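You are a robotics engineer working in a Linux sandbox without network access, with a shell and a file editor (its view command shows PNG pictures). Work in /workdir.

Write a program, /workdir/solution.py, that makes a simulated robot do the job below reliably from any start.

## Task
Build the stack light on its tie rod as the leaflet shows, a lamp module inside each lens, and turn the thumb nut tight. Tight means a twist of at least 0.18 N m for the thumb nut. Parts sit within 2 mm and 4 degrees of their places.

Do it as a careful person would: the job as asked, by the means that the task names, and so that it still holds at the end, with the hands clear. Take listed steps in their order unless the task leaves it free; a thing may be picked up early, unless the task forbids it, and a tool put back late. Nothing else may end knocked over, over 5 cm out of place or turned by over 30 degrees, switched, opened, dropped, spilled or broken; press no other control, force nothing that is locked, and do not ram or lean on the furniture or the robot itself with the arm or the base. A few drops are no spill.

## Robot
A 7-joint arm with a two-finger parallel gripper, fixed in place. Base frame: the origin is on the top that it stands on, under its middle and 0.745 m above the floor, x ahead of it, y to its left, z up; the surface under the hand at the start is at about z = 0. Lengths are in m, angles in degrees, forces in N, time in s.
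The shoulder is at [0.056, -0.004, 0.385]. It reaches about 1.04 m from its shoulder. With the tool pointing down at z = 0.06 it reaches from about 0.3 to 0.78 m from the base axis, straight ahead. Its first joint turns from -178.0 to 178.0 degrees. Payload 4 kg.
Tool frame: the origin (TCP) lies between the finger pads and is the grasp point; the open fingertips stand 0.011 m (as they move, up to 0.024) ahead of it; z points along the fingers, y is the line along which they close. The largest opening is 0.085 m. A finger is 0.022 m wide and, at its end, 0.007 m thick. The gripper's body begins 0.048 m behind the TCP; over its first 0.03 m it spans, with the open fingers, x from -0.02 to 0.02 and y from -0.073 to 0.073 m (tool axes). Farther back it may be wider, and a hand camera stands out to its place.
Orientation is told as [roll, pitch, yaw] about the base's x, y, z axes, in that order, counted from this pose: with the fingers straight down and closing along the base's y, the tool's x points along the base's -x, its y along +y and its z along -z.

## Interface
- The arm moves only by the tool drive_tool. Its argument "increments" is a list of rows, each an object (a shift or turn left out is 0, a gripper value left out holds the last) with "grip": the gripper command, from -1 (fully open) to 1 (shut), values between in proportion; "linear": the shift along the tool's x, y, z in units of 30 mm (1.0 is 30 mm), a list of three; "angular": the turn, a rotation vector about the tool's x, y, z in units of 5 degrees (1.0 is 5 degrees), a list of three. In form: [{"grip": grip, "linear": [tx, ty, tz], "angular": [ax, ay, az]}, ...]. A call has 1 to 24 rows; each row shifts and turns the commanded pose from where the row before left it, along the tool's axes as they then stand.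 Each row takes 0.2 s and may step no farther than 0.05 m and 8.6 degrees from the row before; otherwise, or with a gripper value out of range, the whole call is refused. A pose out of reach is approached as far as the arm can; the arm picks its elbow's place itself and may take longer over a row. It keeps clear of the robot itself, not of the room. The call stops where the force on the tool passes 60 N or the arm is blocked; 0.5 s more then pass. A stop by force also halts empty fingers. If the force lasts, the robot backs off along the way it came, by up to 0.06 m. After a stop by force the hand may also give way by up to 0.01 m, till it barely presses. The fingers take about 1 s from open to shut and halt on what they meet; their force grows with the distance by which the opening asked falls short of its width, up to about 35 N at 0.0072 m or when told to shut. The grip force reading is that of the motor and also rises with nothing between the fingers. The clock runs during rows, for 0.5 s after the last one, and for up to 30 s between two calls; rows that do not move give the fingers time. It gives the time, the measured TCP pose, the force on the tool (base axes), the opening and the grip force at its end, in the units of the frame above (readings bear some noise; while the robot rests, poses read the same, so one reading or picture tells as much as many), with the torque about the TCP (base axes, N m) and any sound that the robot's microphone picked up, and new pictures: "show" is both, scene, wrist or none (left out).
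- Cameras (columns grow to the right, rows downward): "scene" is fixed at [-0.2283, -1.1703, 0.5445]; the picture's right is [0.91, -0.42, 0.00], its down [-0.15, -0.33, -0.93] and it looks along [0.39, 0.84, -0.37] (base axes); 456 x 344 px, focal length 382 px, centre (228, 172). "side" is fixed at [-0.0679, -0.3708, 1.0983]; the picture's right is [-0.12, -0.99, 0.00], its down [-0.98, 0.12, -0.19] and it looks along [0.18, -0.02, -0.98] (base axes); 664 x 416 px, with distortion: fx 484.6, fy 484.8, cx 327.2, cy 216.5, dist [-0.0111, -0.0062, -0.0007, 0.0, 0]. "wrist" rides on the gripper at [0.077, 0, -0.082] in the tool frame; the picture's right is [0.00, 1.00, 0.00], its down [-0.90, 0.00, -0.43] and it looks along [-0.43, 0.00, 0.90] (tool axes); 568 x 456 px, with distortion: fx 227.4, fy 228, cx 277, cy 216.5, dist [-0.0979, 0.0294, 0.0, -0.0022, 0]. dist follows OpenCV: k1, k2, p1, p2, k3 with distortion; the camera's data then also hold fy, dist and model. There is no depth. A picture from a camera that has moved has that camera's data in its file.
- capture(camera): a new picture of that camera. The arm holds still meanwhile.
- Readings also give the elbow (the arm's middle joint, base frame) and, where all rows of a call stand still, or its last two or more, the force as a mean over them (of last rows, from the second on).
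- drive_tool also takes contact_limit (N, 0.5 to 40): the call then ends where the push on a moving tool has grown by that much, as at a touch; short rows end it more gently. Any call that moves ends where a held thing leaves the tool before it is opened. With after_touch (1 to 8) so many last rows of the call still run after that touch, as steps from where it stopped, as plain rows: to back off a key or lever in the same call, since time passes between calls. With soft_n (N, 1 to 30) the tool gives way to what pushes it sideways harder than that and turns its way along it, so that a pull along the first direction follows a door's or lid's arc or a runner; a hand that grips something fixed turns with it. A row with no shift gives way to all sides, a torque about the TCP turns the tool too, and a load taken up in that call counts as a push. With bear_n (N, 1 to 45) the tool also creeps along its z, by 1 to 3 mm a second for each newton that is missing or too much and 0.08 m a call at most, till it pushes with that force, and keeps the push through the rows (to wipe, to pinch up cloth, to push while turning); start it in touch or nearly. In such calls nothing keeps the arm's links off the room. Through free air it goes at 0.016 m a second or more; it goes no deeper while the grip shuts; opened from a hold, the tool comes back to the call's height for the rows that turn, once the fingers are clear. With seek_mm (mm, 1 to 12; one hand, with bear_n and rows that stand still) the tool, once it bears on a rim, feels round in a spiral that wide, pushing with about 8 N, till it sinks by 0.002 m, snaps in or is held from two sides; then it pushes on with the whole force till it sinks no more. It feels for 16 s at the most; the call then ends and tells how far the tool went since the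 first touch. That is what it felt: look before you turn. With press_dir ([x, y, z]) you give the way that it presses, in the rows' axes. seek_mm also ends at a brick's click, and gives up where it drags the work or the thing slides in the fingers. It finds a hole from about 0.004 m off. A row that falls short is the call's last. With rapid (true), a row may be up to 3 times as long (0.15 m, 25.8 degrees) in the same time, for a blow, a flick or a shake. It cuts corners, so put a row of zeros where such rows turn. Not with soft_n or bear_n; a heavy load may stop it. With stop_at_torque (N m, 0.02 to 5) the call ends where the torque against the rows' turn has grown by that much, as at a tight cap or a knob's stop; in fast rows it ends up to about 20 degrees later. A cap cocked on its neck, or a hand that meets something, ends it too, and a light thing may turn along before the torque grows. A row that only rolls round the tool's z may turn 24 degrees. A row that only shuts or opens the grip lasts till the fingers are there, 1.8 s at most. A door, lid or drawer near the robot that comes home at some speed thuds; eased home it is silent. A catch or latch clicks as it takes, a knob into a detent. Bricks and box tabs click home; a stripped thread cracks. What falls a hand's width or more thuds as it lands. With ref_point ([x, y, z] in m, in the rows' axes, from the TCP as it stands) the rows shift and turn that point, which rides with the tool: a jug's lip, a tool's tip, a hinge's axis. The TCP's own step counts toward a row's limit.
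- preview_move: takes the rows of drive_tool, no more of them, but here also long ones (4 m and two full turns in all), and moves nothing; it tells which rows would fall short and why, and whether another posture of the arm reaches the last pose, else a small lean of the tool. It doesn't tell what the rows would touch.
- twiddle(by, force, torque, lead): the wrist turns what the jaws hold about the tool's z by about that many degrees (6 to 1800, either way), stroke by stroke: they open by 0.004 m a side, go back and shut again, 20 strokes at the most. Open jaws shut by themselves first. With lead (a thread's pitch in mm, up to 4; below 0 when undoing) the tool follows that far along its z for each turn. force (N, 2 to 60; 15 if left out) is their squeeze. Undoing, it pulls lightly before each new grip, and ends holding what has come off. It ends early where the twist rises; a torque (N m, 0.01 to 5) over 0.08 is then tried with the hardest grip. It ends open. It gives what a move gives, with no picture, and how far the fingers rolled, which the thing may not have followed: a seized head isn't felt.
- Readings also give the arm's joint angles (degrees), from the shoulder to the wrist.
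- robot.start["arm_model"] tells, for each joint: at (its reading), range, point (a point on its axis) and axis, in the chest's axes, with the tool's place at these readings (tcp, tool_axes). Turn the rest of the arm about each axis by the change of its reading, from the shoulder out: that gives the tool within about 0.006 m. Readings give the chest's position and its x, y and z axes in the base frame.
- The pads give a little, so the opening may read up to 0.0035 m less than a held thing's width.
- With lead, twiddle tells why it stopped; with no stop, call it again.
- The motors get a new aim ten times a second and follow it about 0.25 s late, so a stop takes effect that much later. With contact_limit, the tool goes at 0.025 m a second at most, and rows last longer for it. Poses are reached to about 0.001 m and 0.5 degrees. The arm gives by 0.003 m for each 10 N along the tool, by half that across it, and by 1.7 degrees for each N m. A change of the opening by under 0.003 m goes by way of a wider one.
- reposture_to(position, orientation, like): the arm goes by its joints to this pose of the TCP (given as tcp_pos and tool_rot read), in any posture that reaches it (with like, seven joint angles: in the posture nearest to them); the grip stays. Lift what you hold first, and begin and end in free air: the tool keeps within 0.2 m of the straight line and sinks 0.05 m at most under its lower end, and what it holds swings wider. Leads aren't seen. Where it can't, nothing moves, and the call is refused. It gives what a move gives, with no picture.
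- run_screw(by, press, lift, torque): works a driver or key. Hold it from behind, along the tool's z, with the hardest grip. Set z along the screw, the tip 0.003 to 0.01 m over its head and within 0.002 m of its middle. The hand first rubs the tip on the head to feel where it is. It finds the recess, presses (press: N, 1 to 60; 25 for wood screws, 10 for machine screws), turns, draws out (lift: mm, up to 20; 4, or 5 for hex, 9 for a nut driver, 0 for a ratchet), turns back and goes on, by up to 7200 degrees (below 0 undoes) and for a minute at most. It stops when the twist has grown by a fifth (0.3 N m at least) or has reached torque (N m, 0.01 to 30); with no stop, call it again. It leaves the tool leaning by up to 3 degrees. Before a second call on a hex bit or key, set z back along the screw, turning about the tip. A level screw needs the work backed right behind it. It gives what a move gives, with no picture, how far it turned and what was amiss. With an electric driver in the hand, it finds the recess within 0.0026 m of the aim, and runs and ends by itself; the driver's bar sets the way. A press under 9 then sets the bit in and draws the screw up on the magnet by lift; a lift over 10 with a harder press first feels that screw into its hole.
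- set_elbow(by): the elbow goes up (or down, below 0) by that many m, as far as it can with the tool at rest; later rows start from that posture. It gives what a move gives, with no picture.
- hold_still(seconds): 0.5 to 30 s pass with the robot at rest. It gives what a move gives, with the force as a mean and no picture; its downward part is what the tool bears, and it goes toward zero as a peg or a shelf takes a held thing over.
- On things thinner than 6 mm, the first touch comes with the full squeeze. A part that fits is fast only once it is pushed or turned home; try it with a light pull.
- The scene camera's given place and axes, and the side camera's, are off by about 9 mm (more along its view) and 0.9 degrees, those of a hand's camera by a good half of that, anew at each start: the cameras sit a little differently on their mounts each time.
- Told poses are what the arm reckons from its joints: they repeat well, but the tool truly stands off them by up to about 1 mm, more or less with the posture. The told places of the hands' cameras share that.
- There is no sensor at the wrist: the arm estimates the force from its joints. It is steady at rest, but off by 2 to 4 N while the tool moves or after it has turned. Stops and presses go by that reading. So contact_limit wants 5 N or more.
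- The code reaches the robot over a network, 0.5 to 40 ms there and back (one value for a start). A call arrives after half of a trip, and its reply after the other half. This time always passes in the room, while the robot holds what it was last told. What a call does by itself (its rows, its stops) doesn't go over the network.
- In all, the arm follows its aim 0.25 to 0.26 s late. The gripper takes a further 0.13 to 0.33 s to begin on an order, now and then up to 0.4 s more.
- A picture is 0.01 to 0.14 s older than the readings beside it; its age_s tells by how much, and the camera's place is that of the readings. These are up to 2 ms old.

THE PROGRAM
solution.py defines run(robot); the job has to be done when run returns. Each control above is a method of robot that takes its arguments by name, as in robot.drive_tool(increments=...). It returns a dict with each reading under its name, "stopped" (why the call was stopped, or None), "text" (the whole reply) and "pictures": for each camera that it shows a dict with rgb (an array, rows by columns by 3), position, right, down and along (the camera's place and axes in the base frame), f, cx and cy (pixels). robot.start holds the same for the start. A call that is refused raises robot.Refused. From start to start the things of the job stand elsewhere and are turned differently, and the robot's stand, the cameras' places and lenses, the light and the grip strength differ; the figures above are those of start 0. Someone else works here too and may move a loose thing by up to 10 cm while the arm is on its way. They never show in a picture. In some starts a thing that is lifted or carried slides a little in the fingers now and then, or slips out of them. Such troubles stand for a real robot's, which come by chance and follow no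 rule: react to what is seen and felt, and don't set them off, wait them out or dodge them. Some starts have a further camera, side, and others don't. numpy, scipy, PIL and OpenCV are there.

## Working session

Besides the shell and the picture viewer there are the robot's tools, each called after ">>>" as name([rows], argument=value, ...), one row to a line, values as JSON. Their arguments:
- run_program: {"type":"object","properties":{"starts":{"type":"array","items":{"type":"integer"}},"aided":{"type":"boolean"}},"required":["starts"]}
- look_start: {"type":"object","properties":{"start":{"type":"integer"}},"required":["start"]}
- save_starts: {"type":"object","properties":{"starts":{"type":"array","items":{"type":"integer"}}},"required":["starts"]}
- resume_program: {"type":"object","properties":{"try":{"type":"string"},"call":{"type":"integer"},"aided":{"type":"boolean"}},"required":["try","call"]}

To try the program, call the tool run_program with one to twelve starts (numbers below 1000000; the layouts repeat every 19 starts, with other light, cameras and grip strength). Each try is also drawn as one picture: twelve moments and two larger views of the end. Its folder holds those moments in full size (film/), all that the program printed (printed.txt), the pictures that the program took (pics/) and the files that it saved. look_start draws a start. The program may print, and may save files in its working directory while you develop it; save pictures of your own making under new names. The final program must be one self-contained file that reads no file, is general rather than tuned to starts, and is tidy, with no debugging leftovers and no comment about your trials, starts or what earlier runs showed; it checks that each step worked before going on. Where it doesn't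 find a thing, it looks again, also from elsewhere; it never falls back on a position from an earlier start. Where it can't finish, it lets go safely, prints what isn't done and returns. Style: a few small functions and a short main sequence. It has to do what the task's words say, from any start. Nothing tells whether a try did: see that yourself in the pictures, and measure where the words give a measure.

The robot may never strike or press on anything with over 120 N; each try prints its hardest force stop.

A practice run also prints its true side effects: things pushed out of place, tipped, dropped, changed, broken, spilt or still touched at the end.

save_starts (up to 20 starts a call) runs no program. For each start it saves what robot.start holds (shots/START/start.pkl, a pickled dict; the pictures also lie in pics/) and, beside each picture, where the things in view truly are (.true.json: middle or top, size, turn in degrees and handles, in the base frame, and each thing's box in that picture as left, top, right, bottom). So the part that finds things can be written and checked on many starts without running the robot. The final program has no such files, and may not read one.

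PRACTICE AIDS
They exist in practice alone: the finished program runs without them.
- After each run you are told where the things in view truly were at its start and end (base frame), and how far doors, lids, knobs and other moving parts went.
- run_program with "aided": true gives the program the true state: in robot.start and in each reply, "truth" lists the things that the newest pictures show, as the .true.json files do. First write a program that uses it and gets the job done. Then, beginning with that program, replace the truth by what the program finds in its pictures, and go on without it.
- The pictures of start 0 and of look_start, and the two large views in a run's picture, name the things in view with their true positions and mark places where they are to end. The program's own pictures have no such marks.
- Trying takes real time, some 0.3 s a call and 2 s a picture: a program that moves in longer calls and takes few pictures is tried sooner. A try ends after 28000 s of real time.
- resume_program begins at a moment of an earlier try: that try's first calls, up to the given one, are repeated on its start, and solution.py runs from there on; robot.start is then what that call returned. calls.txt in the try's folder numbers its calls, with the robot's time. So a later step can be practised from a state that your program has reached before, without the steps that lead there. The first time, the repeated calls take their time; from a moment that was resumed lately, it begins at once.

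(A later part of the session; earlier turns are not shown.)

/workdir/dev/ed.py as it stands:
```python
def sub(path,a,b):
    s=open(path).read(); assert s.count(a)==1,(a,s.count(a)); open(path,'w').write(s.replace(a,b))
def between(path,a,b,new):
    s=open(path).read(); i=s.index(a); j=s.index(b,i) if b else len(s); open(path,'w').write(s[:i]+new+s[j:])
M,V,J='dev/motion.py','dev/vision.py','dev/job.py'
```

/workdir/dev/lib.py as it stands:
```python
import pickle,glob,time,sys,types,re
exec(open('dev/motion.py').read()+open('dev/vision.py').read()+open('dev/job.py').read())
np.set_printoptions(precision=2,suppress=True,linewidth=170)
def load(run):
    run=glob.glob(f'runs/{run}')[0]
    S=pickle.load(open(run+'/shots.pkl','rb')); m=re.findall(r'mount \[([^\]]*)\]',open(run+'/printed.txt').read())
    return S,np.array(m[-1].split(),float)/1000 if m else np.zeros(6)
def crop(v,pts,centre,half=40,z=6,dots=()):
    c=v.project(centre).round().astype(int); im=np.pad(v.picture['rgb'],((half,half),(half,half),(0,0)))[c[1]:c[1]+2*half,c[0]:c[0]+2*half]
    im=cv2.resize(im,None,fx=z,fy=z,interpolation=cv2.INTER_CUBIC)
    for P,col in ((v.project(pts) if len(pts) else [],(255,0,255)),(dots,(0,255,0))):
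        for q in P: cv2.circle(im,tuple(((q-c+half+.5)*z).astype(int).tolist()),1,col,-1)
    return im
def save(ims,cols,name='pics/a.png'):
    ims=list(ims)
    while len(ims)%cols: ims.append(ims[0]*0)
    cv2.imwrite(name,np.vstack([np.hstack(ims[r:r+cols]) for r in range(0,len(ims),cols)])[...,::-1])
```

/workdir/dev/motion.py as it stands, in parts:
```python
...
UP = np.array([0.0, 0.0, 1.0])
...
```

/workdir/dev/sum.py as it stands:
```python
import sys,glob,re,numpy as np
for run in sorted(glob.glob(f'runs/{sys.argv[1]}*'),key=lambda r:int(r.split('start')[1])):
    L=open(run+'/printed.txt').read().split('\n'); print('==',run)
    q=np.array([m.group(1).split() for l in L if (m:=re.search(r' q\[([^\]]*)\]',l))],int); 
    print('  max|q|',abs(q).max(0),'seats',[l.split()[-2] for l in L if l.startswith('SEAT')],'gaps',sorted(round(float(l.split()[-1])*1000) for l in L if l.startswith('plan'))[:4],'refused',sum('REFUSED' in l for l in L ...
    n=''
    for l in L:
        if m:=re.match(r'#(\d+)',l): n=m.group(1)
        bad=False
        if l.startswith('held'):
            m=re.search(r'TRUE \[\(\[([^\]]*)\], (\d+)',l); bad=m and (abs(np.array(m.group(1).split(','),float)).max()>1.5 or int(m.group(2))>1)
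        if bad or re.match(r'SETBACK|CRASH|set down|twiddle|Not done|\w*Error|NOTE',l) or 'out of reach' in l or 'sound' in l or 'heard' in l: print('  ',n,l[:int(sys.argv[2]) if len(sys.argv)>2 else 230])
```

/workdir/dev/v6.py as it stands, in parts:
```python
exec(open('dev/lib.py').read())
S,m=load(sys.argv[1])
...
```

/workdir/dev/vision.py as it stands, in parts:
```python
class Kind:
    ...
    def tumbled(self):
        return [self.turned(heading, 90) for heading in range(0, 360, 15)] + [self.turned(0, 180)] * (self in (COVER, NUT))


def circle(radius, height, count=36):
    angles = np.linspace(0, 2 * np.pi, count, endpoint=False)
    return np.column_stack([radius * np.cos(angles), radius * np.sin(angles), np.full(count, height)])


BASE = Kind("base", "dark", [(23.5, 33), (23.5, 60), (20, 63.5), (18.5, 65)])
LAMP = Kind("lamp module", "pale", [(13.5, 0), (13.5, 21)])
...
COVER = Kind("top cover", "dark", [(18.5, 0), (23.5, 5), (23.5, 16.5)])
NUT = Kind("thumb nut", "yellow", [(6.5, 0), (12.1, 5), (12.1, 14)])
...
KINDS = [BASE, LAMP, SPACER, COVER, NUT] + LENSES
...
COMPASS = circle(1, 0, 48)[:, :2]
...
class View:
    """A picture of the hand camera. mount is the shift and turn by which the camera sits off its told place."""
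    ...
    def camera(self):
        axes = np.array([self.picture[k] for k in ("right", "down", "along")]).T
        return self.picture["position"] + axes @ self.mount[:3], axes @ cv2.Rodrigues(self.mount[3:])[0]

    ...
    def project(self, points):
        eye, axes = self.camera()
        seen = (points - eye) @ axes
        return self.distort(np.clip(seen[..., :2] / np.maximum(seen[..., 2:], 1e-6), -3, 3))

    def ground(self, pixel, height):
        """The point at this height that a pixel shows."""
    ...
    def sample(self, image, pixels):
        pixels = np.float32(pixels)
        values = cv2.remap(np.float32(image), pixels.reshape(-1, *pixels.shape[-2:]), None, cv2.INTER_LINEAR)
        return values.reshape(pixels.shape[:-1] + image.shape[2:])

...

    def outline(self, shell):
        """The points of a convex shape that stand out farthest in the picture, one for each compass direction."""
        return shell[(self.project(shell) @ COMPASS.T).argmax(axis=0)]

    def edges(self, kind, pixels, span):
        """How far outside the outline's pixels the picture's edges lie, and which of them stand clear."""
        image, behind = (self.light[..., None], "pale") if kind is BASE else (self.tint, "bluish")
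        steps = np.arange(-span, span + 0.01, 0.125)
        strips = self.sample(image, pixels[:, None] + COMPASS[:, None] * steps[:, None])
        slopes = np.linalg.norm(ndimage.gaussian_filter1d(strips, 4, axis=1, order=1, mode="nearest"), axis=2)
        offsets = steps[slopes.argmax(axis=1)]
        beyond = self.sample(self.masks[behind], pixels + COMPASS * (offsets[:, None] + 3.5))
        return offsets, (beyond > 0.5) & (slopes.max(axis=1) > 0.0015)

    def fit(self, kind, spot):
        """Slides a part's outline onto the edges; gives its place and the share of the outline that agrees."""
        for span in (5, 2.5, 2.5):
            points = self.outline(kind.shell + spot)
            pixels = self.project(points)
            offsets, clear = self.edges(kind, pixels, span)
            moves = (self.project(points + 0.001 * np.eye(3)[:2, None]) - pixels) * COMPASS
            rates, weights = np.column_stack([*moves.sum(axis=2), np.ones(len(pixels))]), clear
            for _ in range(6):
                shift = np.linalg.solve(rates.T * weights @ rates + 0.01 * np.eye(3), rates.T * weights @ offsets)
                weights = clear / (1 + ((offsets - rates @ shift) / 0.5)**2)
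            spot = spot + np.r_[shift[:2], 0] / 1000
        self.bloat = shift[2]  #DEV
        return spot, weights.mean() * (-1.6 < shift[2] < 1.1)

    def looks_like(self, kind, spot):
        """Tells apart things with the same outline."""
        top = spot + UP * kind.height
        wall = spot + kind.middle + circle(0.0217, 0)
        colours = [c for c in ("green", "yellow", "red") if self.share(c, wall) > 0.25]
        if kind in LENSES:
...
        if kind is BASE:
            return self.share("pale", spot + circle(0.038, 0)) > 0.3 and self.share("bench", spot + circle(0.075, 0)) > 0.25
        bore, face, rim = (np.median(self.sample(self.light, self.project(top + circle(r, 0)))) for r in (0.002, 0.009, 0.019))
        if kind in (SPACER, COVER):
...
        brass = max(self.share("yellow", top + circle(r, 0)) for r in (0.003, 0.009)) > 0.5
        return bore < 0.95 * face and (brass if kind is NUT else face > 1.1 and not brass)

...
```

>>> run_program(starts=[2,4], aided=true)

```text
start 2: the program ran to its end; ended at 850 s after 539 calls; force stops 0; side effects: none; picture: runs/032_start2/film.png
truly, at the start (base frame, m): lamp module middle [0.13, -0.597, 0.011], turned -32.0 degrees; white lens middle [0.188, -0.823, 0.016], turned 70.0 degrees; tier spacer middle [0.424, -0.379, 0.009], turned -111.0 degrees; lamp module middle [0.284, -0.654, 0.011], turned -34.0 degrees; green lens middle [0.271, -0.553, 0.016], turned -141.0 degrees; tier spacer middle [0.352, -0.611, 0.009], turned 87.0 degrees; lamp module middle [0.218, -0.336, 0.011], turned -170.0 degrees; yellow lens middle [0.097, -0.496, 0.016], turned -153.0 degrees; tier spacer middle [0.194, -0.636, 0.009], turned 98.0 degrees; lamp module middle [0.265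, -0.362, 0.011], turned 9.0 degrees; red lens middle [0.372, -0.46, 0.016], turned 45.0 degrees; top cover middle [0.12, -0.394, 0.009], turned -100.0 degrees; thumb nut middle [0.355, -0.378, 0.007], turned 135.0 degrees
truly, at the end (base frame, m): lamp module middle [0.13, -0.597, 0.011], turned -32.0 degrees; white lens middle [0.188, -0.823, 0.016], turned 70.0 degrees; tier spacer middle [0.424, -0.379, 0.009], turned -111.0 degrees; lamp module middle [0.284, -0.654, 0.011], turned -34.0 degrees; green lens middle [0.029, -0.426, 0.016], turned 28.0 degrees; tier spacer middle [0.352, -0.611, 0.009], turned 87.0 degrees; lamp module middle [0.218, -0.336, 0.011], turned -170.0 degrees; yellow lens middle [0.097, -0.496, 0.016], turned -153.0 degrees; tier spacer middle [0.194, -0.636, 0.009], turned 98.0 degrees; lamp module middle [0.329, -0.368, 0.011], turned 68.0 degrees; red lens middle [0.372, -0.46, 0.016], turned 45.0 degrees; top cover middle [0.124, -0.34, 0.009], turned -160.0 degrees; thumb nut middle [0.319, -0.278, 0.007], turned 22.0 degrees; stack light leaflet middle [0.574, -0.48, 0.133], turned -89.0 degrees

start 4: the program ran to its end; ended at 947 s after 607 calls; force stops 0; side effects: none; picture: runs/032_start4/film.png
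truly, at the start (base frame, m): lamp module middle [0.311, 0.608, 0.011], turned -104.0 degrees; white lens middle [0.282, 0.214, 0.016], turned 19.0 degrees; tier spacer middle [0.268, 0.508, 0.009], turned -125.0 degrees; lamp module middle [0.326, 0.352, 0.011], turned -75.0 degrees; green lens middle [0.357, 0.033, 0.016], turned -84.0 degrees; tier spacer middle [0.177, 0.106, 0.009], turned 117.0 degrees; lamp module middle [0.33, 0.677, 0.011], turned 12.0 degrees; yellow lens middle [0.079, 0.518, 0.016], turned -159.0 degrees; tier spacer middle [0.36, 0.27, 0.009], turned 93.0 degrees; lamp module middle [0.395, 0.501, 0.011], turned 149.0 degrees; red lens middle [0.172, 0.452, 0.016], turned 175.0 degrees; top cover middle [0.195, 0.263, 0.009], turned 24.0 degrees; thumb nut middle [0.379, 0.394, 0.007], turned 143.0 degrees
truly, at the end (base frame, m): lamp module middle [0.311, 0.608, 0.011], turned -104.0 degrees; white lens middle [0.282, 0.214, 0.016], turned 19.0 degrees; tier spacer middle [0.268, 0.508, 0.009], turned -125.0 degrees; lamp module middle [0.326, 0.352, 0.011], turned -75.0 degrees; green lens middle [0.208, 0.572, 0.016], turned 24.0 degrees; tier spacer middle [0.177, 0.106, 0.009], turned 117.0 degrees; lamp module middle [0.33, 0.677, 0.011], turned 12.0 degrees; yellow lens middle [0.079, 0.518, 0.016], turned -159.0 degrees; tier spacer middle [0.36, 0.27, 0.009], turned 93.0 degrees; lamp module middle [0.358, 0.444, 0.011], turned -161.0 degrees; red lens middle [0.172, 0.452, 0.016], turned 175.0 degrees; top cover middle [0.363, 0.539, 0.009], turned -102.0 degrees; thumb nut middle [0.408, 0.346, 0.007], turned 99.0 degrees; stack light leaflet middle [0.576, 0.37, 0.133], turned -90.0 degrees
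```

```bash
cd /workdir; python3 dev/sum.py 032 | grep max; grep -hE "^(TRUTH|  File|Setback)|STOP" runs/032_start*/printed.txt | sed "s/'size.*'yaw/yaw/; s/'foot.*//" | cut -c1-120; rm pics/a.png; python3 - <<'E'
exec(open('dev/lib.py').read())
ims=[]
for run in ('032_start2','032_start4'):
  S,m=load(run); ii=[i for i,p in enumerate(S) if 'show' in p['tag']]; print(ii,len(S))
  for k in range(3):
   for i in ii[8*k+4:8*k+8]+[ii[8*k]-2,ii[8*k]-1] if len(ii)>=8*k+8 else []:
    p=S[i]; v=View(p,m); t=min(p['truth'],key=lambda t:np.linalg.norm(np.subtract(t['centre'],p['tcp_pos'])[:2]))
    ims.append(crop(v,[],np.array(t['centre']),*((20,5) if p['tcp_pos'][2]>.2 else (25,4) if k<2 else (50,2))))
save(ims,6)
E
```

```text
  max|q| [110  91  36 138 136 110 100] seats [] gaps [-10, -2, 9, 11] refused 0
  max|q| [100  84  46 138 153 107 145] seats [] gaps [2, 6, 9, 12] refused 5
TRUTH {'name': 'thumb nut', 'centre': [0.029, -0.573, 0.013], yaw': -115.0, 'tilt': 90, 
TRUTH {'name': 'thumb nut', 'centre': [0.319, -0.278, 0.007], yaw': 22.0, 'tilt': 180, 
TRUTH {'name': 'lamp module', 'centre': [0.028, -0.574, 0.014], yaw': 65.0, 'tilt': 90, 
TRUTH {'name': 'lamp module', 'centre': [0.329, -0.368, 0.011], yaw': 68.0, 'tilt': 180, 
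TRUTH {'name': 'top cover', 'centre': [0.126, -0.33, 0.024], yaw': 80.0, 'tilt': 90, 
TRUTH {'name': 'top cover', 'centre': [0.124, -0.34, 0.009], yaw': -160.0, 'tilt': 180, 
TRUTH {'name': 'green lens', 'centre': [0.023, -0.38, 0.023], yaw': -84.0, 'tilt': 90, 
TRUTH {'name': 'green lens', 'centre': [0.029, -0.426, 0.016], yaw': 28.0, 'tilt': 180, 
TRUTH {'name': 'thumb nut', 'centre': [0.412, 0.389, 0.013], yaw': 25.0, 'tilt': 90, 
TRUTH {'name': 'thumb nut', 'centre': [0.408, 0.346, 0.007], yaw': 99.0, 'tilt': 180, 
TRUTH {'name': 'lamp module', 'centre': [0.371, 0.44, 0.014], yaw': -155.0, 'tilt': 90, 
#279 set_down/feel/line t444.8 p[358.6 443.7 28.5] F[-0.8 0.0 3.8] o26.0 g28 q[75 84 -3 46 -142 -89 34] STOP  
TRUTH {'name': 'lamp module', 'centre': [0.358, 0.444, 0.011], yaw': -161.0, 'tilt': 180, 
TRUTH {'name': 'top cover', 'centre': [0.364, 0.15, 0.024], yaw': -179.0, 'tilt': 90, 
TRUTH {'name': 'top cover', 'centre': [0.363, 0.539, 0.009], yaw': -102.0, 'tilt': 180, 
TRUTH {'name': 'green lens', 'centre': [0.364, 0.147, 0.023], yaw': 180.0, 'tilt': 90, 
TRUTH {'name': 'green lens', 'centre': [0.208, 0.572, 0.016], yaw': 24.0, 'tilt': 180, 
[12, 13, 14, 15, 16, 17, 18, 19, 22, 23, 24, 25, 26, 27, 28, 29, 32, 33, 34, 35, 36, 37, 38, 39, 42, 43, 44, 45, 46, 47, 48, 49] 57
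[12, 13, 14, 15, 16, 17, 18, 19, 22, 23, 24, 25, 26, 27, 28, 29, 32, 33, 34, 35, 36, 37, 38, 39, 42, 43, 44, 45, 46, 47, 48, 49] 57
```

View /workdir/pics/a.png

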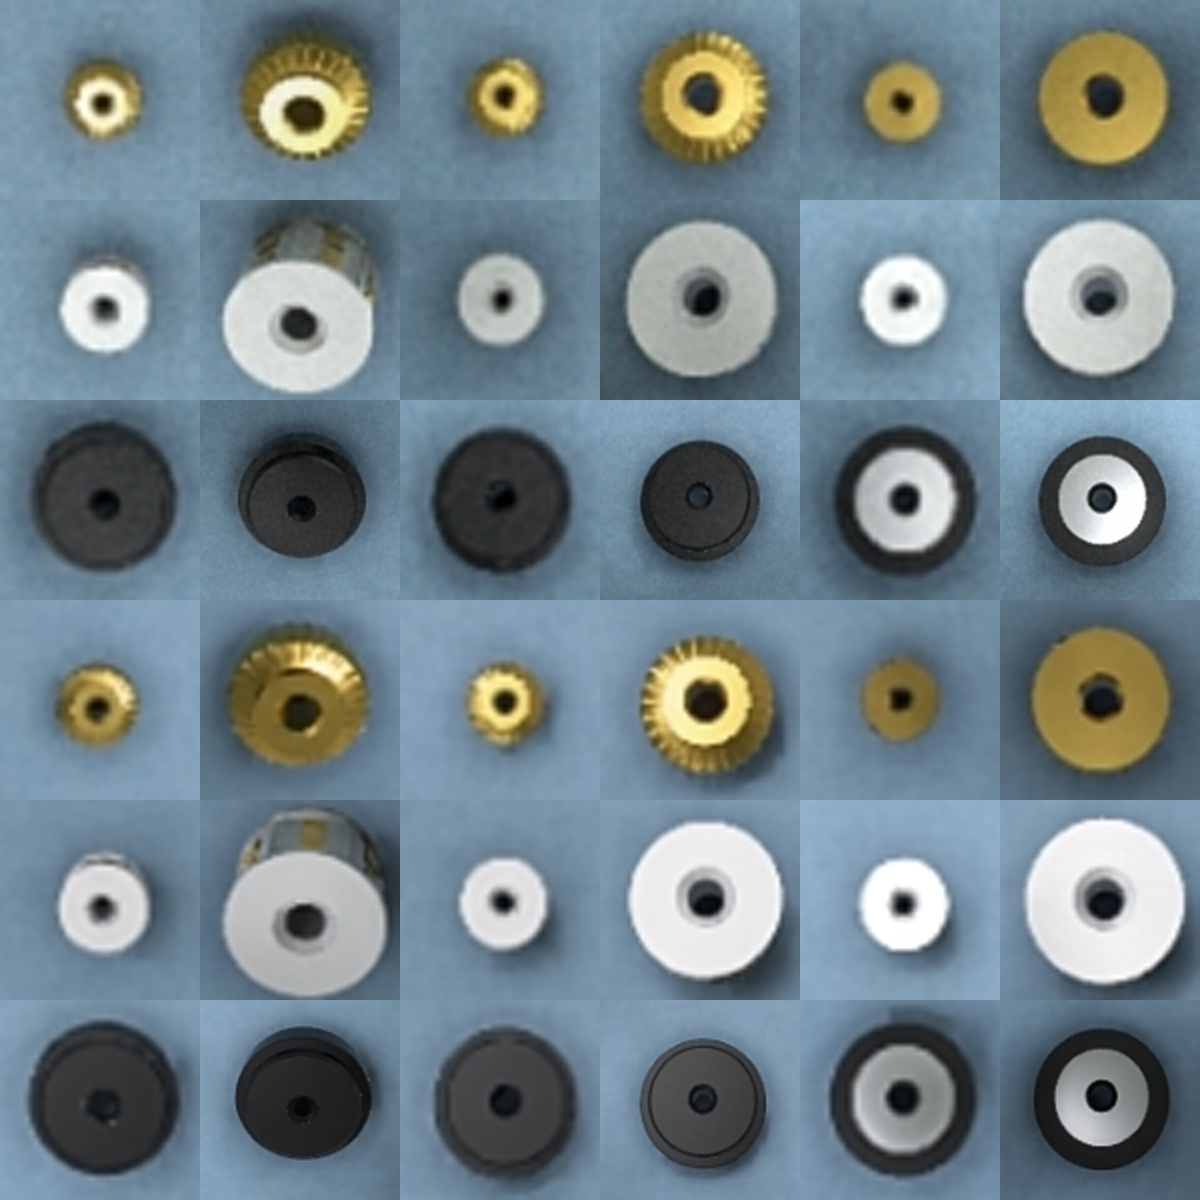

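```bash
cd /workdir
python3 - <<'E'
exec(open('dev/ed.py').read())
between(V,'    def outline(self','    def looks_like','''    def outline(self, shell):
        """Points spread evenly along the rim of a convex shape as the picture shows it."""
        rim = shell[(self.project(shell) @ COMPASS.T).argmax(axis=0)]
        rim = np.vstack([rim, rim[0]])
        way = np.r_[0, np.linalg.norm(np.diff(self.project(rim), axis=0), axis=1).cumsum()]
        return np.column_stack([np.interp(np.arange(48) / 48 * way[-1], way, column) for column in rim.T])

    def edges(self, kind, pixels, outward, span):
        """How far outside the outline's pixels the picture's edges lie, and which of them stand clear."""
        image, behind = (self.light[..., None], "pale") if kind is BASE else (self.tint, "bluish")
        steps = np.arange(-span, span + 0.01, 0.125)
        strips = self.sample(image, pixels[:, None] + outward[:, None] * steps[:, None])
        if kind.upright is LAMP:
            strips = np.minimum(strips, 0.03)
        slopes = np.linalg.norm(ndimage.gaussian_filter1d(strips, 4, axis=1, order=1, mode="nearest"), axis=2)
        offsets = steps[slopes.argmax(axis=1)]
        beyond = self.sample(self.masks[behind], pixels + outward * (offsets[:, None] + 3.5))
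        return offsets, (beyond > 0.5) & (slopes.max(axis=1) > 0.0015)

    def fit(self, kind, spot):
        """Slides a part's outline onto the edges; gives its place and the share of the outline that agrees."""
        for span in (5, 2.5, 2.5):
            points = self.outline(kind.shell + spot)
            pixels = self.project(points)
            outward = (np.roll(pixels, -1, axis=0) - np.roll(pixels, 1, axis=0)) @ [[0, -1], [1, 0]]
            outward /= np.linalg.norm(outward, axis=1, keepdims=True) + 1e-9
            offsets, clear = self.edges(kind, pixels, outward, span)
            moves = (self.project(points + 0.001 * np.eye(3)[:2, None]) - pixels) * outward
            rates, weights = np.column_stack([*moves.sum(axis=2), np.ones(len(pixels))]), clear
            for _ in range(6):
                shift = np.linalg.solve(rates.T * weights @ rates + 0.01 * np.eye(3), rates.T * weights @ offsets)
                weights = clear / (1 + ((offsets - rates @ shift) / 0.5)**2)
            spot = spot + np.r_[shift[:2].clip(-10, 10), 0] / 1000
        self.bloat = shift[2]  #DEV
        return spot, weights.mean() * (-1.6 < shift[2] < 1.1)

''')
E
cat > dev/v6.py <<'E'
exec(open('dev/lib.py').read())
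import collections
out=collections.defaultdict(list); nut=collections.defaultdict(list)
for run in sys.argv[1:]:
  S,m=load(run)
  for i,p in enumerate(S):
    if not re.search('show|pick',p['tag']): continue
    v=View(p,m); eye=v.camera()[0]
    t=min(p['truth'],key=lambda t:np.linalg.norm(np.subtract(t['centre'],p['tcp_pos'])[:2]))
    k=[k for k in KINDS if k.name==t['name']][0]; c=np.r_[t['centre'][:2],0]
    R=[]
    for q in [k]+k.tumbled():
        s,a=v.fit(q,v.ground(v.project(np.array(t['centre'])),q.middle[2])-q.middle); R.append((a,q,s))
    a,q,s=max(R[1:25],key=lambda r:r[0])
    h=np.degrees(np.arctan2(q.up[1],q.up[0])); per=360 if k in (NUT,COVER) else 180
    key=(k.name.split()[1],t['tilt'],'high' if eye[2]>.3 else 'close')
    if t['tilt']==90: out[key].append('%d:%.0f/%.0f'%((h-t['yaw']-90+per/2)%per-per/2,a*100,R[0][0]*100))
    else: out[key].append((R[0][0],a-R[0][0],np.linalg.norm((R[0][2]-c)[:2])*1000))
    if k is NUT and t['tilt']!=90:
        L=v.sample(v.light,v.project(R[0][2]+UP*.014+np.vstack([circle(r,0) for r in (.006,.0075,.009,.010)])))
        nut[key].append(round(float(L.std()/L.mean()),3))
for k in sorted(out): print(k,*(out[k] if k[1]==90 else [len(out[k]),'min',np.min(out[k],0),'med',np.median(out[k],0),'max',np.max(out[k],0)]))
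for k in sorted(nut): print(k,nut[k])
E
python3 dev/v6.py 029_start5 030_start{2,4,6} 032_start{2,4} 025_start{1,3,6,7,8}
```

```text
('cover', 0, 'close') 9 min [ 0.8 -0.7  0.1] med [ 0.91 -0.63  0.67] max [ 0.95 -0.53  1.38]
('cover', 0, 'high') 9 min [ 0.86 -0.69  0.27] med [ 0.94 -0.65  0.83] max [ 0.96 -0.56  1.39]
('cover', 90, 'close') -3:63/27 -3:76/14 -175:63/41 -175:44/11 -170:58/40 175:34/25 -170:57/21 -5:49/17 -5:57/15 175:35/18 179:53/0 179:64/0
('cover', 90, 'high') -3:75/48 -3:78/38 -175:68/40 -175:59/32 -20:48/23 175:54/32 -5:70/49 -5:56/27 175:64/36 175:46/37 179:74/35 179:74/35
('cover', 180, 'close') 6 min [ 0.7  -0.76  0.28] med [ 0.88 -0.63  1.75] max [ 0.97 -0.37  3.19]
('cover', 180, 'high') 6 min [ 0.87 -0.67  0.22] med [ 0.9  -0.59  0.96] max [ 0.94 -0.5   1.66]
('lens', 0, 'close') 23 min [ 0.74 -0.79  0.27] med [ 0.95 -0.71  0.9 ] max [ 0.98 -0.53  2.21]
('lens', 0, 'high') 24 min [ 0.32 -0.73  0.45] med [ 0.97 -0.65  1.2 ] max [ 0.98 -0.01  4.07]
('lens', 90, 'close') 0:82/26 0:70/22 -6:35/0 -6:32/24 0:76/0 0:72/31
('lens', 90, 'high') 0:82/39 0:77/32 -6:51/57 -6:53/35 0:78/54 0:80/36
('lens', 180, 'close') 4 min [ 0.89 -0.74  0.43] med [ 0.94 -0.67  0.76] max [ 0.97 -0.62  0.82]
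('lens', 180, 'high') 4 min [ 0.73 -0.66  0.28] med [ 0.87 -0.54  0.73] max [ 0.98 -0.38  1.19]
('module', 0, 'close') 37 min [ 0.73 -0.67  0.27] med [ 0.87 -0.54  1.01] max [ 0.97 -0.32  1.75]
('module', 0, 'high') 36 min [ 0.78 -0.56  0.07] med [ 0.93 -0.48  0.84] max [ 0.98 -0.25  1.75]
('module', 90, 'close') 5:55/42 -85:53/34 5:54/42 -85:62/31 -4:64/38 -4:47/33 -5:53/30 -5:51/27 -80:68/48 -5:47/29 -84:47/38 5:45/40
('module', 90, 'high') 5:61/55 5:68/48 4:72/53 5:61/48 -4:69/52 -4:73/47 10:52/50 -5:65/47 -5:67/60 -5:65/44 5:58/52 5:59/44
('module', 180, 'close') 4 min [ 0.74 -0.56  0.62] med [ 0.85 -0.49  0.86] max [ 0.92 -0.29  1.43]
('module', 180, 'high') 4 min [ 0.91 -0.47  0.65] med [ 0.91 -0.45  0.94] max [ 0.92 -0.35  1.41]
('nut', 0, 'close') 9 min [ 0.49 -0.44  0.22] med [ 0.86 -0.3   0.99] max [0.96 0.04 2.03]
('nut', 0, 'high') 9 min [ 0.9  -0.99  0.08] med [ 0.97 -0.56  0.58] max [ 0.99 -0.35  2.29]
('nut', 90, 'close') 4:63/46 4:56/47 -180:79/43 -180:67/52 175:60/50 -5:57/48 5:56/43 5:58/39
('nut', 90, 'high') 4:73/67 4:73/67 -180:77/67 -180:73/68 -5:75/0 -5:73/67 5:77/0 5:67/65
('nut', 180, 'close') 4 min [ 0.7  -0.43  0.58] med [ 0.82 -0.31  1.76] max [ 0.94 -0.16  2.13]
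('nut', 180, 'high') 4 min [ 0.89 -0.53  1.09] med [ 0.93 -0.49  1.14] max [ 0.95 -0.4   1.19]
('spacer', 0, 'close') 18 min [ 0.81 -0.75  0.24] med [ 0.91 -0.69  1.25] max [ 0.96 -0.58  2.02]
('spacer', 0, 'high') 17 min [ 0.86 -0.77  0.3 ] med [ 0.94 -0.7   1.09] max [ 0.97 -0.61  1.93]
('spacer', 90, 'close') -10:49/27 5:46/20
('spacer', 90, 'high') 5:56/44 5:56/45
('spacer', 180, 'close') 1 min [ 0.9  -0.7   0.44] med [ 0.9  -0.7   0.44] max [ 0.9  -0.7   0.44]
('spacer', 180, 'high') 1 min [ 0.92 -0.64  1.34] med [ 0.92 -0.64  1.34] max [ 0.92 -0.64  1.34]
('nut', 0, 'close') [0.09, 0.056, 0.124, 0.078, 0.031, 0.032, 0.054, 0.053, 0.079]
('nut', 0, 'high') [0.038, 0.055, 0.047, 0.061, 0.032, 0.041, 0.037, 0.027, 0.027]
('nut', 180, 'close') [0.298, 0.271, 0.299, 0.32]
('nut', 180, 'high') [0.214, 0.185, 0.199, 0.206]
```

```bash
cd /workdir && cat dev/build.sh && wc -l dev/motion.py dev/vision.py dev/job.py dev/spy.py && cat dev/motion.py
```

```text
#!/bin/bash
cd /workdir; cat dev/motion.py dev/vision.py dev/job.py dev/spy.py > solution.py
python3 dev/undef.py
  157 dev/motion.py
  200 dev/vision.py
  364 dev/job.py
   33 dev/spy.py
  754 total
import copy
import re

import cv2
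import numpy as np
from scipy import ndimage
from scipy.optimize import least_squares
from scipy.spatial.transform import Rotation

UP = np.array([0.0, 0.0, 1.0])
TOOL_DOWN = np.diag([-1.0, 1.0, -1.0])
SHOULDER = np.array([0.06, 0.0, 0.385])
UPPER_ARM, FOREARM, HAND = 0.4208, 0.3143, 0.3095
POST = np.array([-0.09, 0.17])
WIDE = 0.085
LEAN, BACK_LEAN = np.radians([50, -40])
TRAVEL_Z = 0.30


class Setback(Exception):
    """A step did not work out."""


def wrap(angle):
    return (angle + np.pi) % (2 * np.pi) - np.pi


def attitude(heading, lean):
    """Tool axes with the fingers swung by lean toward heading, the camera on top."""
    return Rotation.from_euler("ZY", [heading, -lean]).as_matrix() @ np.diag([1.0, -1.0, -1.0])


def to_polar(pos, axes):
    """The wrist's bearing and radius, the TCP's height, the hand's heading from that bearing, and its lean."""
    wrist = pos - HAND * axes[:, 2] - SHOULDER
    bearing = np.arctan2(wrist[1], wrist[0])
    heading = np.arctan2(axes[0, 1], -axes[1, 1])
    lean = np.arctan2(axes[2, 0], -axes[2, 2])
    return np.array([bearing, np.hypot(*wrist[:2]), pos[2], wrap(heading - bearing), lean])


def from_polar(bearing, radius, height, swing, lean):
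    axes = attitude(bearing + swing, lean)
    wrist = SHOULDER[:2] + [radius * np.cos(bearing), radius * np.sin(bearing)]
    return np.r_[wrist + HAND * axes[:2, 2], height], axes


def posture(pos, axes):
    """Joint angles in degrees that reach a pose with the elbow up."""
    bearing, radius, _, _, lean = to_polar(pos, axes)
    height = pos[2] + HAND * np.cos(lean) - SHOULDER[2]
    bend = np.arccos(np.clip((radius**2 + height**2 - UPPER_ARM**2 - FOREARM**2) / (2 * UPPER_ARM * FOREARM), -1, 1))
    stoop = np.arctan2(radius, height) - np.arctan2(FOREARM * np.sin(bend), UPPER_ARM + FOREARM * np.cos(bend))
    side = 1 if lean < 0.1 and stoop + bend < np.pi - lean else -1
    m = side * Rotation.from_euler("ZY", [bearing, stoop + bend]).as_matrix().T @ axes
    return np.degrees([bearing, stoop, 0, bend, -np.arctan2(m[1, 2], m[0, 2]),
                       side * np.arccos(np.clip(side * m[2, 2], -1, 1)), np.arctan2(m[2, 1], m[2, 0])])


def in_reach(pos, axes):
    """Whether the arm takes this pose away from its joint limits, its wrist's dead centre and the post."""
    joints = abs(posture(pos, axes))
    wrist = pos - HAND * axes[:, 2]
    links = np.vstack([np.linspace(SHOULDER, wrist, 12), np.linspace(wrist, pos, 6)])
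    return ((joints < [150, 110, 1, 138, 177, 110, 172]).all() and joints[3] > 25 and (joints[5] > 14 or axes[2, 0] < 0.1)
            and np.linalg.norm(links[:, :2] - POST, axis=1).min() > 0.125)


def fingertip(width):
    """How far the fingertips stand ahead of the TCP at this opening."""
    return np.sqrt(0.05715**2 - (width / 2 - 0.0055)**2) - 0.033


class Arm:
    """Moves by absolute poses; pos and axes are the commanded pose, true_pos and true_axes the measured one."""

    def __init__(self, robot):
        self.robot = robot
        self.note(robot.start)
        self.free_bearing = to_polar(self.pos, self.axes)[0]

    def note(self, reply, pose=None):
        self.reply, self.opening = reply, reply["opening"]
        self.true_pos = np.array(reply["tcp_pos"])
        self.true_axes = Rotation.from_euler("xyz", reply["tool_rot"], degrees=True).as_matrix() @ TOOL_DOWN
        arrived = pose is not None and not reply["stopped"] and np.linalg.norm(pose[0] - self.true_pos) < 0.008
        self.pos, self.axes = pose if arrived else (self.true_pos, self.true_axes)
        return arrived

    def follow(self, poses, **options):
        """Drives through the poses and tells whether it got to the last one."""
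        rows = []
        for (pos, axes), (next_pos, next_axes) in zip([(self.pos, self.axes)] + poses, poses):
            turn = Rotation.from_matrix(axes.T @ next_axes).as_rotvec(degrees=True)
            rows.append({"linear": (axes.T @ (next_pos - pos) / 0.03).tolist(), "angular": (turn / 5).tolist()})
        return all(self.note(self.robot.drive_tool(increments=rows[i:i + 24], **options), poses[i:i + 24][-1])
                   for i in range(0, len(rows), 24))

    def line(self, goal, step=0.035, **options):
        """Goes straight to goal without turning."""
        begin, axes, length = self.pos, self.axes, np.linalg.norm(goal - self.pos)
        arrived = self.follow([(pos, axes) for pos in np.linspace(begin, goal, int(length / step) + 2)[1:]], **options)
        if not arrived and options and length > 0:
            way = (goal - begin) / length
            self.pos, self.axes = begin + way * (way @ (self.true_pos - begin)), axes
        return arrived

    def feel(self, goal, step=0.002, force=8):
        """Goes slowly toward goal and stops at a touch."""
        return self.line(goal, step, contact_limit=force)

    def seek(self, point):
        """Bears down and feels round until the held part sinks, then straightens the hand about that point of the tool."""
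        axes = self.axes
        self.note(self.robot.drive_tool(increments=[{}] * 2, bear_n=8, seek_mm=5, press_dir=(-axes[2]).tolist()))
        self.follow([(self.pos + (self.axes - axes) @ point + 0.001 * UP, axes)])

    def rise(self):
        return self.pos[2] > TRAVEL_Z - 0.005 or self.line(np.r_[self.pos[:2], TRAVEL_Z])

    def reposture(self, pos, axes):
        angles = Rotation.from_matrix(axes @ TOOL_DOWN).as_euler("xyz", degrees=True)
        try:
            return self.note(self.robot.reposture_to(position=pos.tolist(), orientation=angles.tolist(),
                                                     like=posture(pos, axes).tolist()), (pos, axes))
        except self.robot.Refused:
            return False

    def sweep(self, end):
        """Goes evenly to a polar pose, setting the elbow upright on the way."""
        begin = to_polar(self.pos, self.axes)
        for stop in np.linspace(begin, end, int(abs(end - begin)[3] / 0.7) + 2)[1:]:
            bearing, radius, height, swing, lean = stop - begin
            way = np.linalg.norm([bearing * max(begin[1], stop[1]), radius, height])
            way += HAND * (max(abs(bearing + swing), abs(swing)) + 1.3 * abs(lean))
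            arrived = self.follow([from_polar(*p) for p in np.linspace(begin, stop, int(way / 0.04) + 2)[1:]])
            if self.reply["stopped"] or not (self.reposture(*from_polar(*stop)) or arrived):
                return False
            begin = stop
        return True

    def travel(self, pos, axes):
        """Crosses the bench to a high pose. The hand changes sides or lean tucked in, facing free room."""
        arrived = self.rise()
        begin, end = to_polar(self.pos, self.axes), to_polar(pos, axes)
        stops = [end]
        if abs(begin[4] - end[4]) > 0.1 or (end[4] > 0.1 and begin[3] * end[3] < -0.01):
            stops[:0] = [np.array([self.free_bearing, max(0.3, 0.25 - HAND * np.sin(lean)), TRAVEL_Z, 0, lean])
                         for lean in ([begin[4], end[4]] if abs(begin[4] - end[4]) > 0.1 else [end[4]])]
        return arrived and all(self.sweep(stop) for stop in stops)

    def grip(self, width):
        order = float(np.clip(1 - 2 * width / WIDE, -1, 1))
        self.note(self.robot.drive_tool(increments=[{"grip": order}]), (self.pos, self.axes))

    def holds(self, kind):
        return abs(self.opening - 2 * kind.radius) < 0.004
```

```bash
cd /workdir && cat dev/vision.py
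```

```text
class Kind:
    """A round part: its colour class, the circles (radius, height in mm) of its outline, and where its top points."""

    def __init__(self, name, colour, circles):
        self.name, self.colour, self.upright, self.up = name, colour, self, UP
        self.shell = np.vstack([circle(*c, count=120) for c in circles]) / 1000
        self.radius, _, self.height = self.shell.max(axis=0)
        self.middle = UP * (self.shell[0, 2] + self.height) / 2

    def turned(self, heading, tilt):
        """The same part after a tumble."""
        kind, turn = copy.copy(self), Rotation.from_euler("ZY", [heading, tilt], degrees=True)
        shell = turn.apply(self.shell - self.middle)
        kind.middle, kind.height = -shell[:, 2].min() * UP, np.ptp(shell[:, 2])
        kind.shell, kind.up = shell + kind.middle, turn.apply(UP)
        return kind

    def tumbled(self):
        return [self.turned(heading, 90) for heading in range(0, 360, 15)] + [self.turned(0, 180)] * (self in (COVER, NUT))


def circle(radius, height, count=36):
    angles = np.linspace(0, 2 * np.pi, count, endpoint=False)
    return np.column_stack([radius * np.cos(angles), radius * np.sin(angles), np.full(count, height)])


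BASE = Kind("base", "dark", [(23.5, 33), (23.5, 60), (20, 63.5), (18.5, 65)])
LAMP = Kind("lamp module", "pale", [(13.5, 0), (13.5, 21)])
SPACER = Kind("tier spacer", "dark", [(18.5, 0), (23.5, 5), (23.5, 13), (18.5, 18)])
COVER = Kind("top cover", "dark", [(18.5, 0), (23.5, 5), (23.5, 16.5)])
NUT = Kind("thumb nut", "yellow", [(6.5, 0), (12.1, 5), (12.1, 14)])
LENSES = [Kind(name + " lens", colour, [(23, 0), (23, 32)])
          for name, colour in [("white", "pale"), ("green", "green"), ("yellow", "yellow"), ("red", "red")]]
KINDS = [BASE, LAMP, SPACER, COVER, NUT] + LENSES
BENCH_BLUE = np.array([0.71, 0.88, 1.0], np.float32)
COMPASS = circle(1, 0, 48)[:, :2]


def hue(rgb):
    return np.log(rgb[..., :2] / rgb[..., 2:])


def bench_colour(rgb):
    """The colour that the bare bench would have at each pixel."""
    blue = (abs(hue(rgb / BENCH_BLUE)) < [0.17, 0.1]).all(axis=2) & (rgb[..., 2] > 60)
    usual = np.median(rgb[blue], axis=0) if blue.any() else 180 * BENCH_BLUE
    blue &= np.linalg.norm(hue(rgb / usual), axis=2) < 0.06
    sums = cv2.GaussianBlur(np.dstack([rgb * blue[..., None], blue]), (0, 0), 20)
    return (sums[..., :3] + 0.01 * usual) / (sums[..., 3:] + 0.01)


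class View:
    """A picture of the hand camera. mount is the shift and turn by which the camera sits off its told place."""

    def __init__(self, picture, mount):
        self.picture, self.mount = picture, mount
        rgb = cv2.GaussianBlur(picture["rgb"].astype(np.float32), (0, 0), 0.7) + 4
        tone = rgb / bench_colour(rgb)
        red, green = hue(tone).transpose(2, 0, 1)
        self.light = tone.mean(axis=2)
        self.masks = {"bench": (np.hypot(red, green) < 0.085) & (self.light > 0.4), "red": red - green > 0.65,
                      "green": green - red > 0.25, "yellow": (green > 0.36) & (abs(red - green - 0.32) < 0.32)}
        grey = ~np.any(list(self.masks.values()), axis=0)
        self.masks.update(dark=grey & (self.light < 0.62), pale=grey & (self.light > 0.62) & (red > 0),
                          bluish=np.hypot(red, green) < 0.17)
        balanced = tone * BENCH_BLUE
        self.tint = balanced[..., :2] - balanced[..., 2:]

    def camera(self):
        axes = np.array([self.picture[k] for k in ("right", "down", "along")]).T
        return self.picture["position"] + axes @ self.mount[:3], axes @ cv2.Rodrigues(self.mount[3:])[0]

    def distort(self, xy):
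        k1, k2, p1, p2, k3 = self.picture["dist"][:5]
        r2 = (xy**2).sum(axis=-1, keepdims=True)
        xy = xy * (1 + r2 * (k1 + r2 * (k2 + r2 * k3)) + 2 * xy @ [[p2], [p1]]) + r2 * [p2, p1]
        return xy * [self.picture["f"], self.picture["fy"]] + [self.picture["cx"] - 0.5, self.picture["cy"] - 0.5]

    def project(self, points):
        eye, axes = self.camera()
        seen = (points - eye) @ axes
        return self.distort(np.clip(seen[..., :2] / np.maximum(seen[..., 2:], 1e-6), -3, 3))

    def ground(self, pixel, height):
        """The point at this height that a pixel shows."""
        xy = np.zeros(2)
        for _ in range(8):
            xy += (pixel - self.distort(xy)) / self.picture["f"]
        eye, axes = self.camera()
        ray = axes @ np.r_[xy, 1]
        return eye + ray * (height - eye[2]) / min(ray[2], -0.01)

    def sample(self, image, pixels):
        pixels = np.float32(pixels)
        values = cv2.remap(np.float32(image), pixels.reshape(-1, *pixels.shape[-2:]), None, cv2.INTER_LINEAR)
        return values.reshape(pixels.shape[:-1] + image.shape[2:])

    def share(self, colour, points):
        return self.sample(self.masks[colour], self.project(points)).mean()

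    def outline(self, shell):
        """Points spread evenly along the rim of a convex shape as the picture shows it."""
        rim = shell[(self.project(shell) @ COMPASS.T).argmax(axis=0)]
        rim = np.vstack([rim, rim[0]])
        way = np.r_[0, np.linalg.norm(np.diff(self.project(rim), axis=0), axis=1).cumsum()]
        return np.column_stack([np.interp(np.arange(48) / 48 * way[-1], way, column) for column in rim.T])

    def edges(self, kind, pixels, outward, span):
        """How far outside the outline's pixels the picture's edges lie, and which of them stand clear."""
        image, behind = (self.light[..., None], "pale") if kind is BASE else (self.tint, "bluish")
        steps = np.arange(-span, span + 0.01, 0.125)
        strips = self.sample(image, pixels[:, None] + outward[:, None] * steps[:, None])
        if kind.upright is LAMP:
            strips = np.minimum(strips, 0.03)
        slopes = np.linalg.norm(ndimage.gaussian_filter1d(strips, 4, axis=1, order=1, mode="nearest"), axis=2)
        offsets = steps[slopes.argmax(axis=1)]
        beyond = self.sample(self.masks[behind], pixels + outward * (offsets[:, None] + 3.5))
        return offsets, (beyond > 0.5) & (slopes.max(axis=1) > 0.0015)

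    def fit(self, kind, spot):
        """Slides a part's outline onto the edges; gives its place and the share of the outline that agrees."""
        for span in (5, 2.5, 2.5):
            points = self.outline(kind.shell + spot)
            pixels = self.project(points)
            outward = (np.roll(pixels, -1, axis=0) - np.roll(pixels, 1, axis=0)) @ [[0, -1], [1, 0]]
            outward /= np.linalg.norm(outward, axis=1, keepdims=True) + 1e-9
            offsets, clear = self.edges(kind, pixels, outward, span)
            moves = (self.project(points + 0.001 * np.eye(3)[:2, None]) - pixels) * outward
            rates, weights = np.column_stack([*moves.sum(axis=2), np.ones(len(pixels))]), clear
            for _ in range(6):
                shift = np.linalg.solve(rates.T * weights @ rates + 0.01 * np.eye(3), rates.T * weights @ offsets)
                weights = clear / (1 + ((offsets - rates @ shift) / 0.5)**2)
            spot = spot + np.r_[shift[:2].clip(-10, 10), 0] / 1000
        self.bloat = shift[2]  #DEV
        return spot, weights.mean() * (-1.6 < shift[2] < 1.1)

    def looks_like(self, kind, spot):
        """Tells apart things with the same outline."""
        top = spot + UP * kind.height
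        wall = spot + kind.middle + circle(0.0217, 0)
        colours = [c for c in ("green", "yellow", "red") if self.share(c, wall) > 0.25]
        if kind in LENSES:
            return (colours or ["pale"]) == [kind.colour] and self.share("bench", spot + kind.middle + circle(0.002, 0)) > 0.5
        if kind is BASE:
            return self.share("pale", spot + circle(0.038, 0)) > 0.3 and self.share("bench", spot + circle(0.075, 0)) > 0.25
        bore, face, rim = (np.median(self.sample(self.light, self.project(top + circle(r, 0)))) for r in (0.002, 0.009, 0.019))
        if kind in (SPACER, COVER):
            return (face > rim + 0.33) == (kind is COVER) and self.share("bench", top + circle(0.011, 0)) < 0.3 and not colours
        brass = max(self.share("yellow", top + circle(r, 0)) for r in (0.003, 0.009)) > 0.5
        return bore < 0.95 * face and (brass if kind is NUT else face > 1.1 and not brass)

    def confirm(self, kind, spot, least=0.25):
        """The exact place of a thing that should stand about here, or None."""
        spot, agreement = self.fit(kind, spot)
        return spot if agreement > least and self.looks_like(kind, spot) else None

    def find(self, kinds):
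        """The things of these kinds that the picture shows on the bench, each with its place."""
        eye, fits, things = self.camera()[0], [], []
        for kind in kinds:
            for pixel, area in blobs(self.masks[kind.colour]) + blobs(~self.masks["bench"]):
                spot = self.ground(pixel, kind.middle[2]) - kind.middle
                due = cv2.contourArea(np.float32(self.project(self.outline(kind.shell + spot))))
                if np.linalg.norm(eye - spot) < 1.4 * eye[2] and 0.45 * due < area < 1.9 * due:
                    spot, agreement = self.fit(kind, spot)
                    if agreement > 0.5 and self.looks_like(kind, spot):
                        fits.append((agreement, kind, spot))
        for _, kind, spot in sorted(fits, key=lambda fit: -fit[0]):
            if not any(near(spot, s, max(kind.radius, k.radius) + 0.005) for k, s in things):
                things.append((kind, spot))
        return things


def blobs(mask):
    """The middle and the area of each patch in a mask."""
    contours = cv2.findContours(np.uint8(mask), cv2.RETR_LIST, cv2.CHAIN_APPROX_SIMPLE)[0]
    moments = [cv2.moments(cv2.convexHull(contour)) for contour in contours]
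    return [(np.array([m["m10"], m["m01"]]) / m["m00"], m["m00"]) for m in moments if 30 < m["m00"] < 20000]


def near(spot, other, distance=0.02):
    return np.linalg.norm((spot - other)[..., :2], axis=-1) < distance


def calibrate(views, mount):
    """Sets the camera's mount so that all views put each thing in the same place."""
    def disagreement(guess):
        mount[:] = guess / 1000
        places = np.array([view.ground(pixel, kind.middle[2]) for view, kind, pixel, _ in sights])
        return 1000 * np.concatenate([places[i, :2] - places[j, :2] for i, j in pairs] + [mount / 20])

    for _ in range(2):
        sights = [(view, kind, view.project(spot + kind.middle), spot)
                  for view in views for kind, spot in view.find(KINDS)]
        pairs = [(i, j) for i, a in enumerate(sights) for j, b in enumerate(sights[:i])
                 if a[1] is b[1] and near(a[3], b[3], 0.025)]
        mount[:] = least_squares(disagreement, 1000 * mount, loss="soft_l1", f_scale=0.5).x / 1000
    print('mount', np.round(mount * 1000, 1), len(sights), np.median(abs(disagreement(mount * 1000))))  #DEV
```

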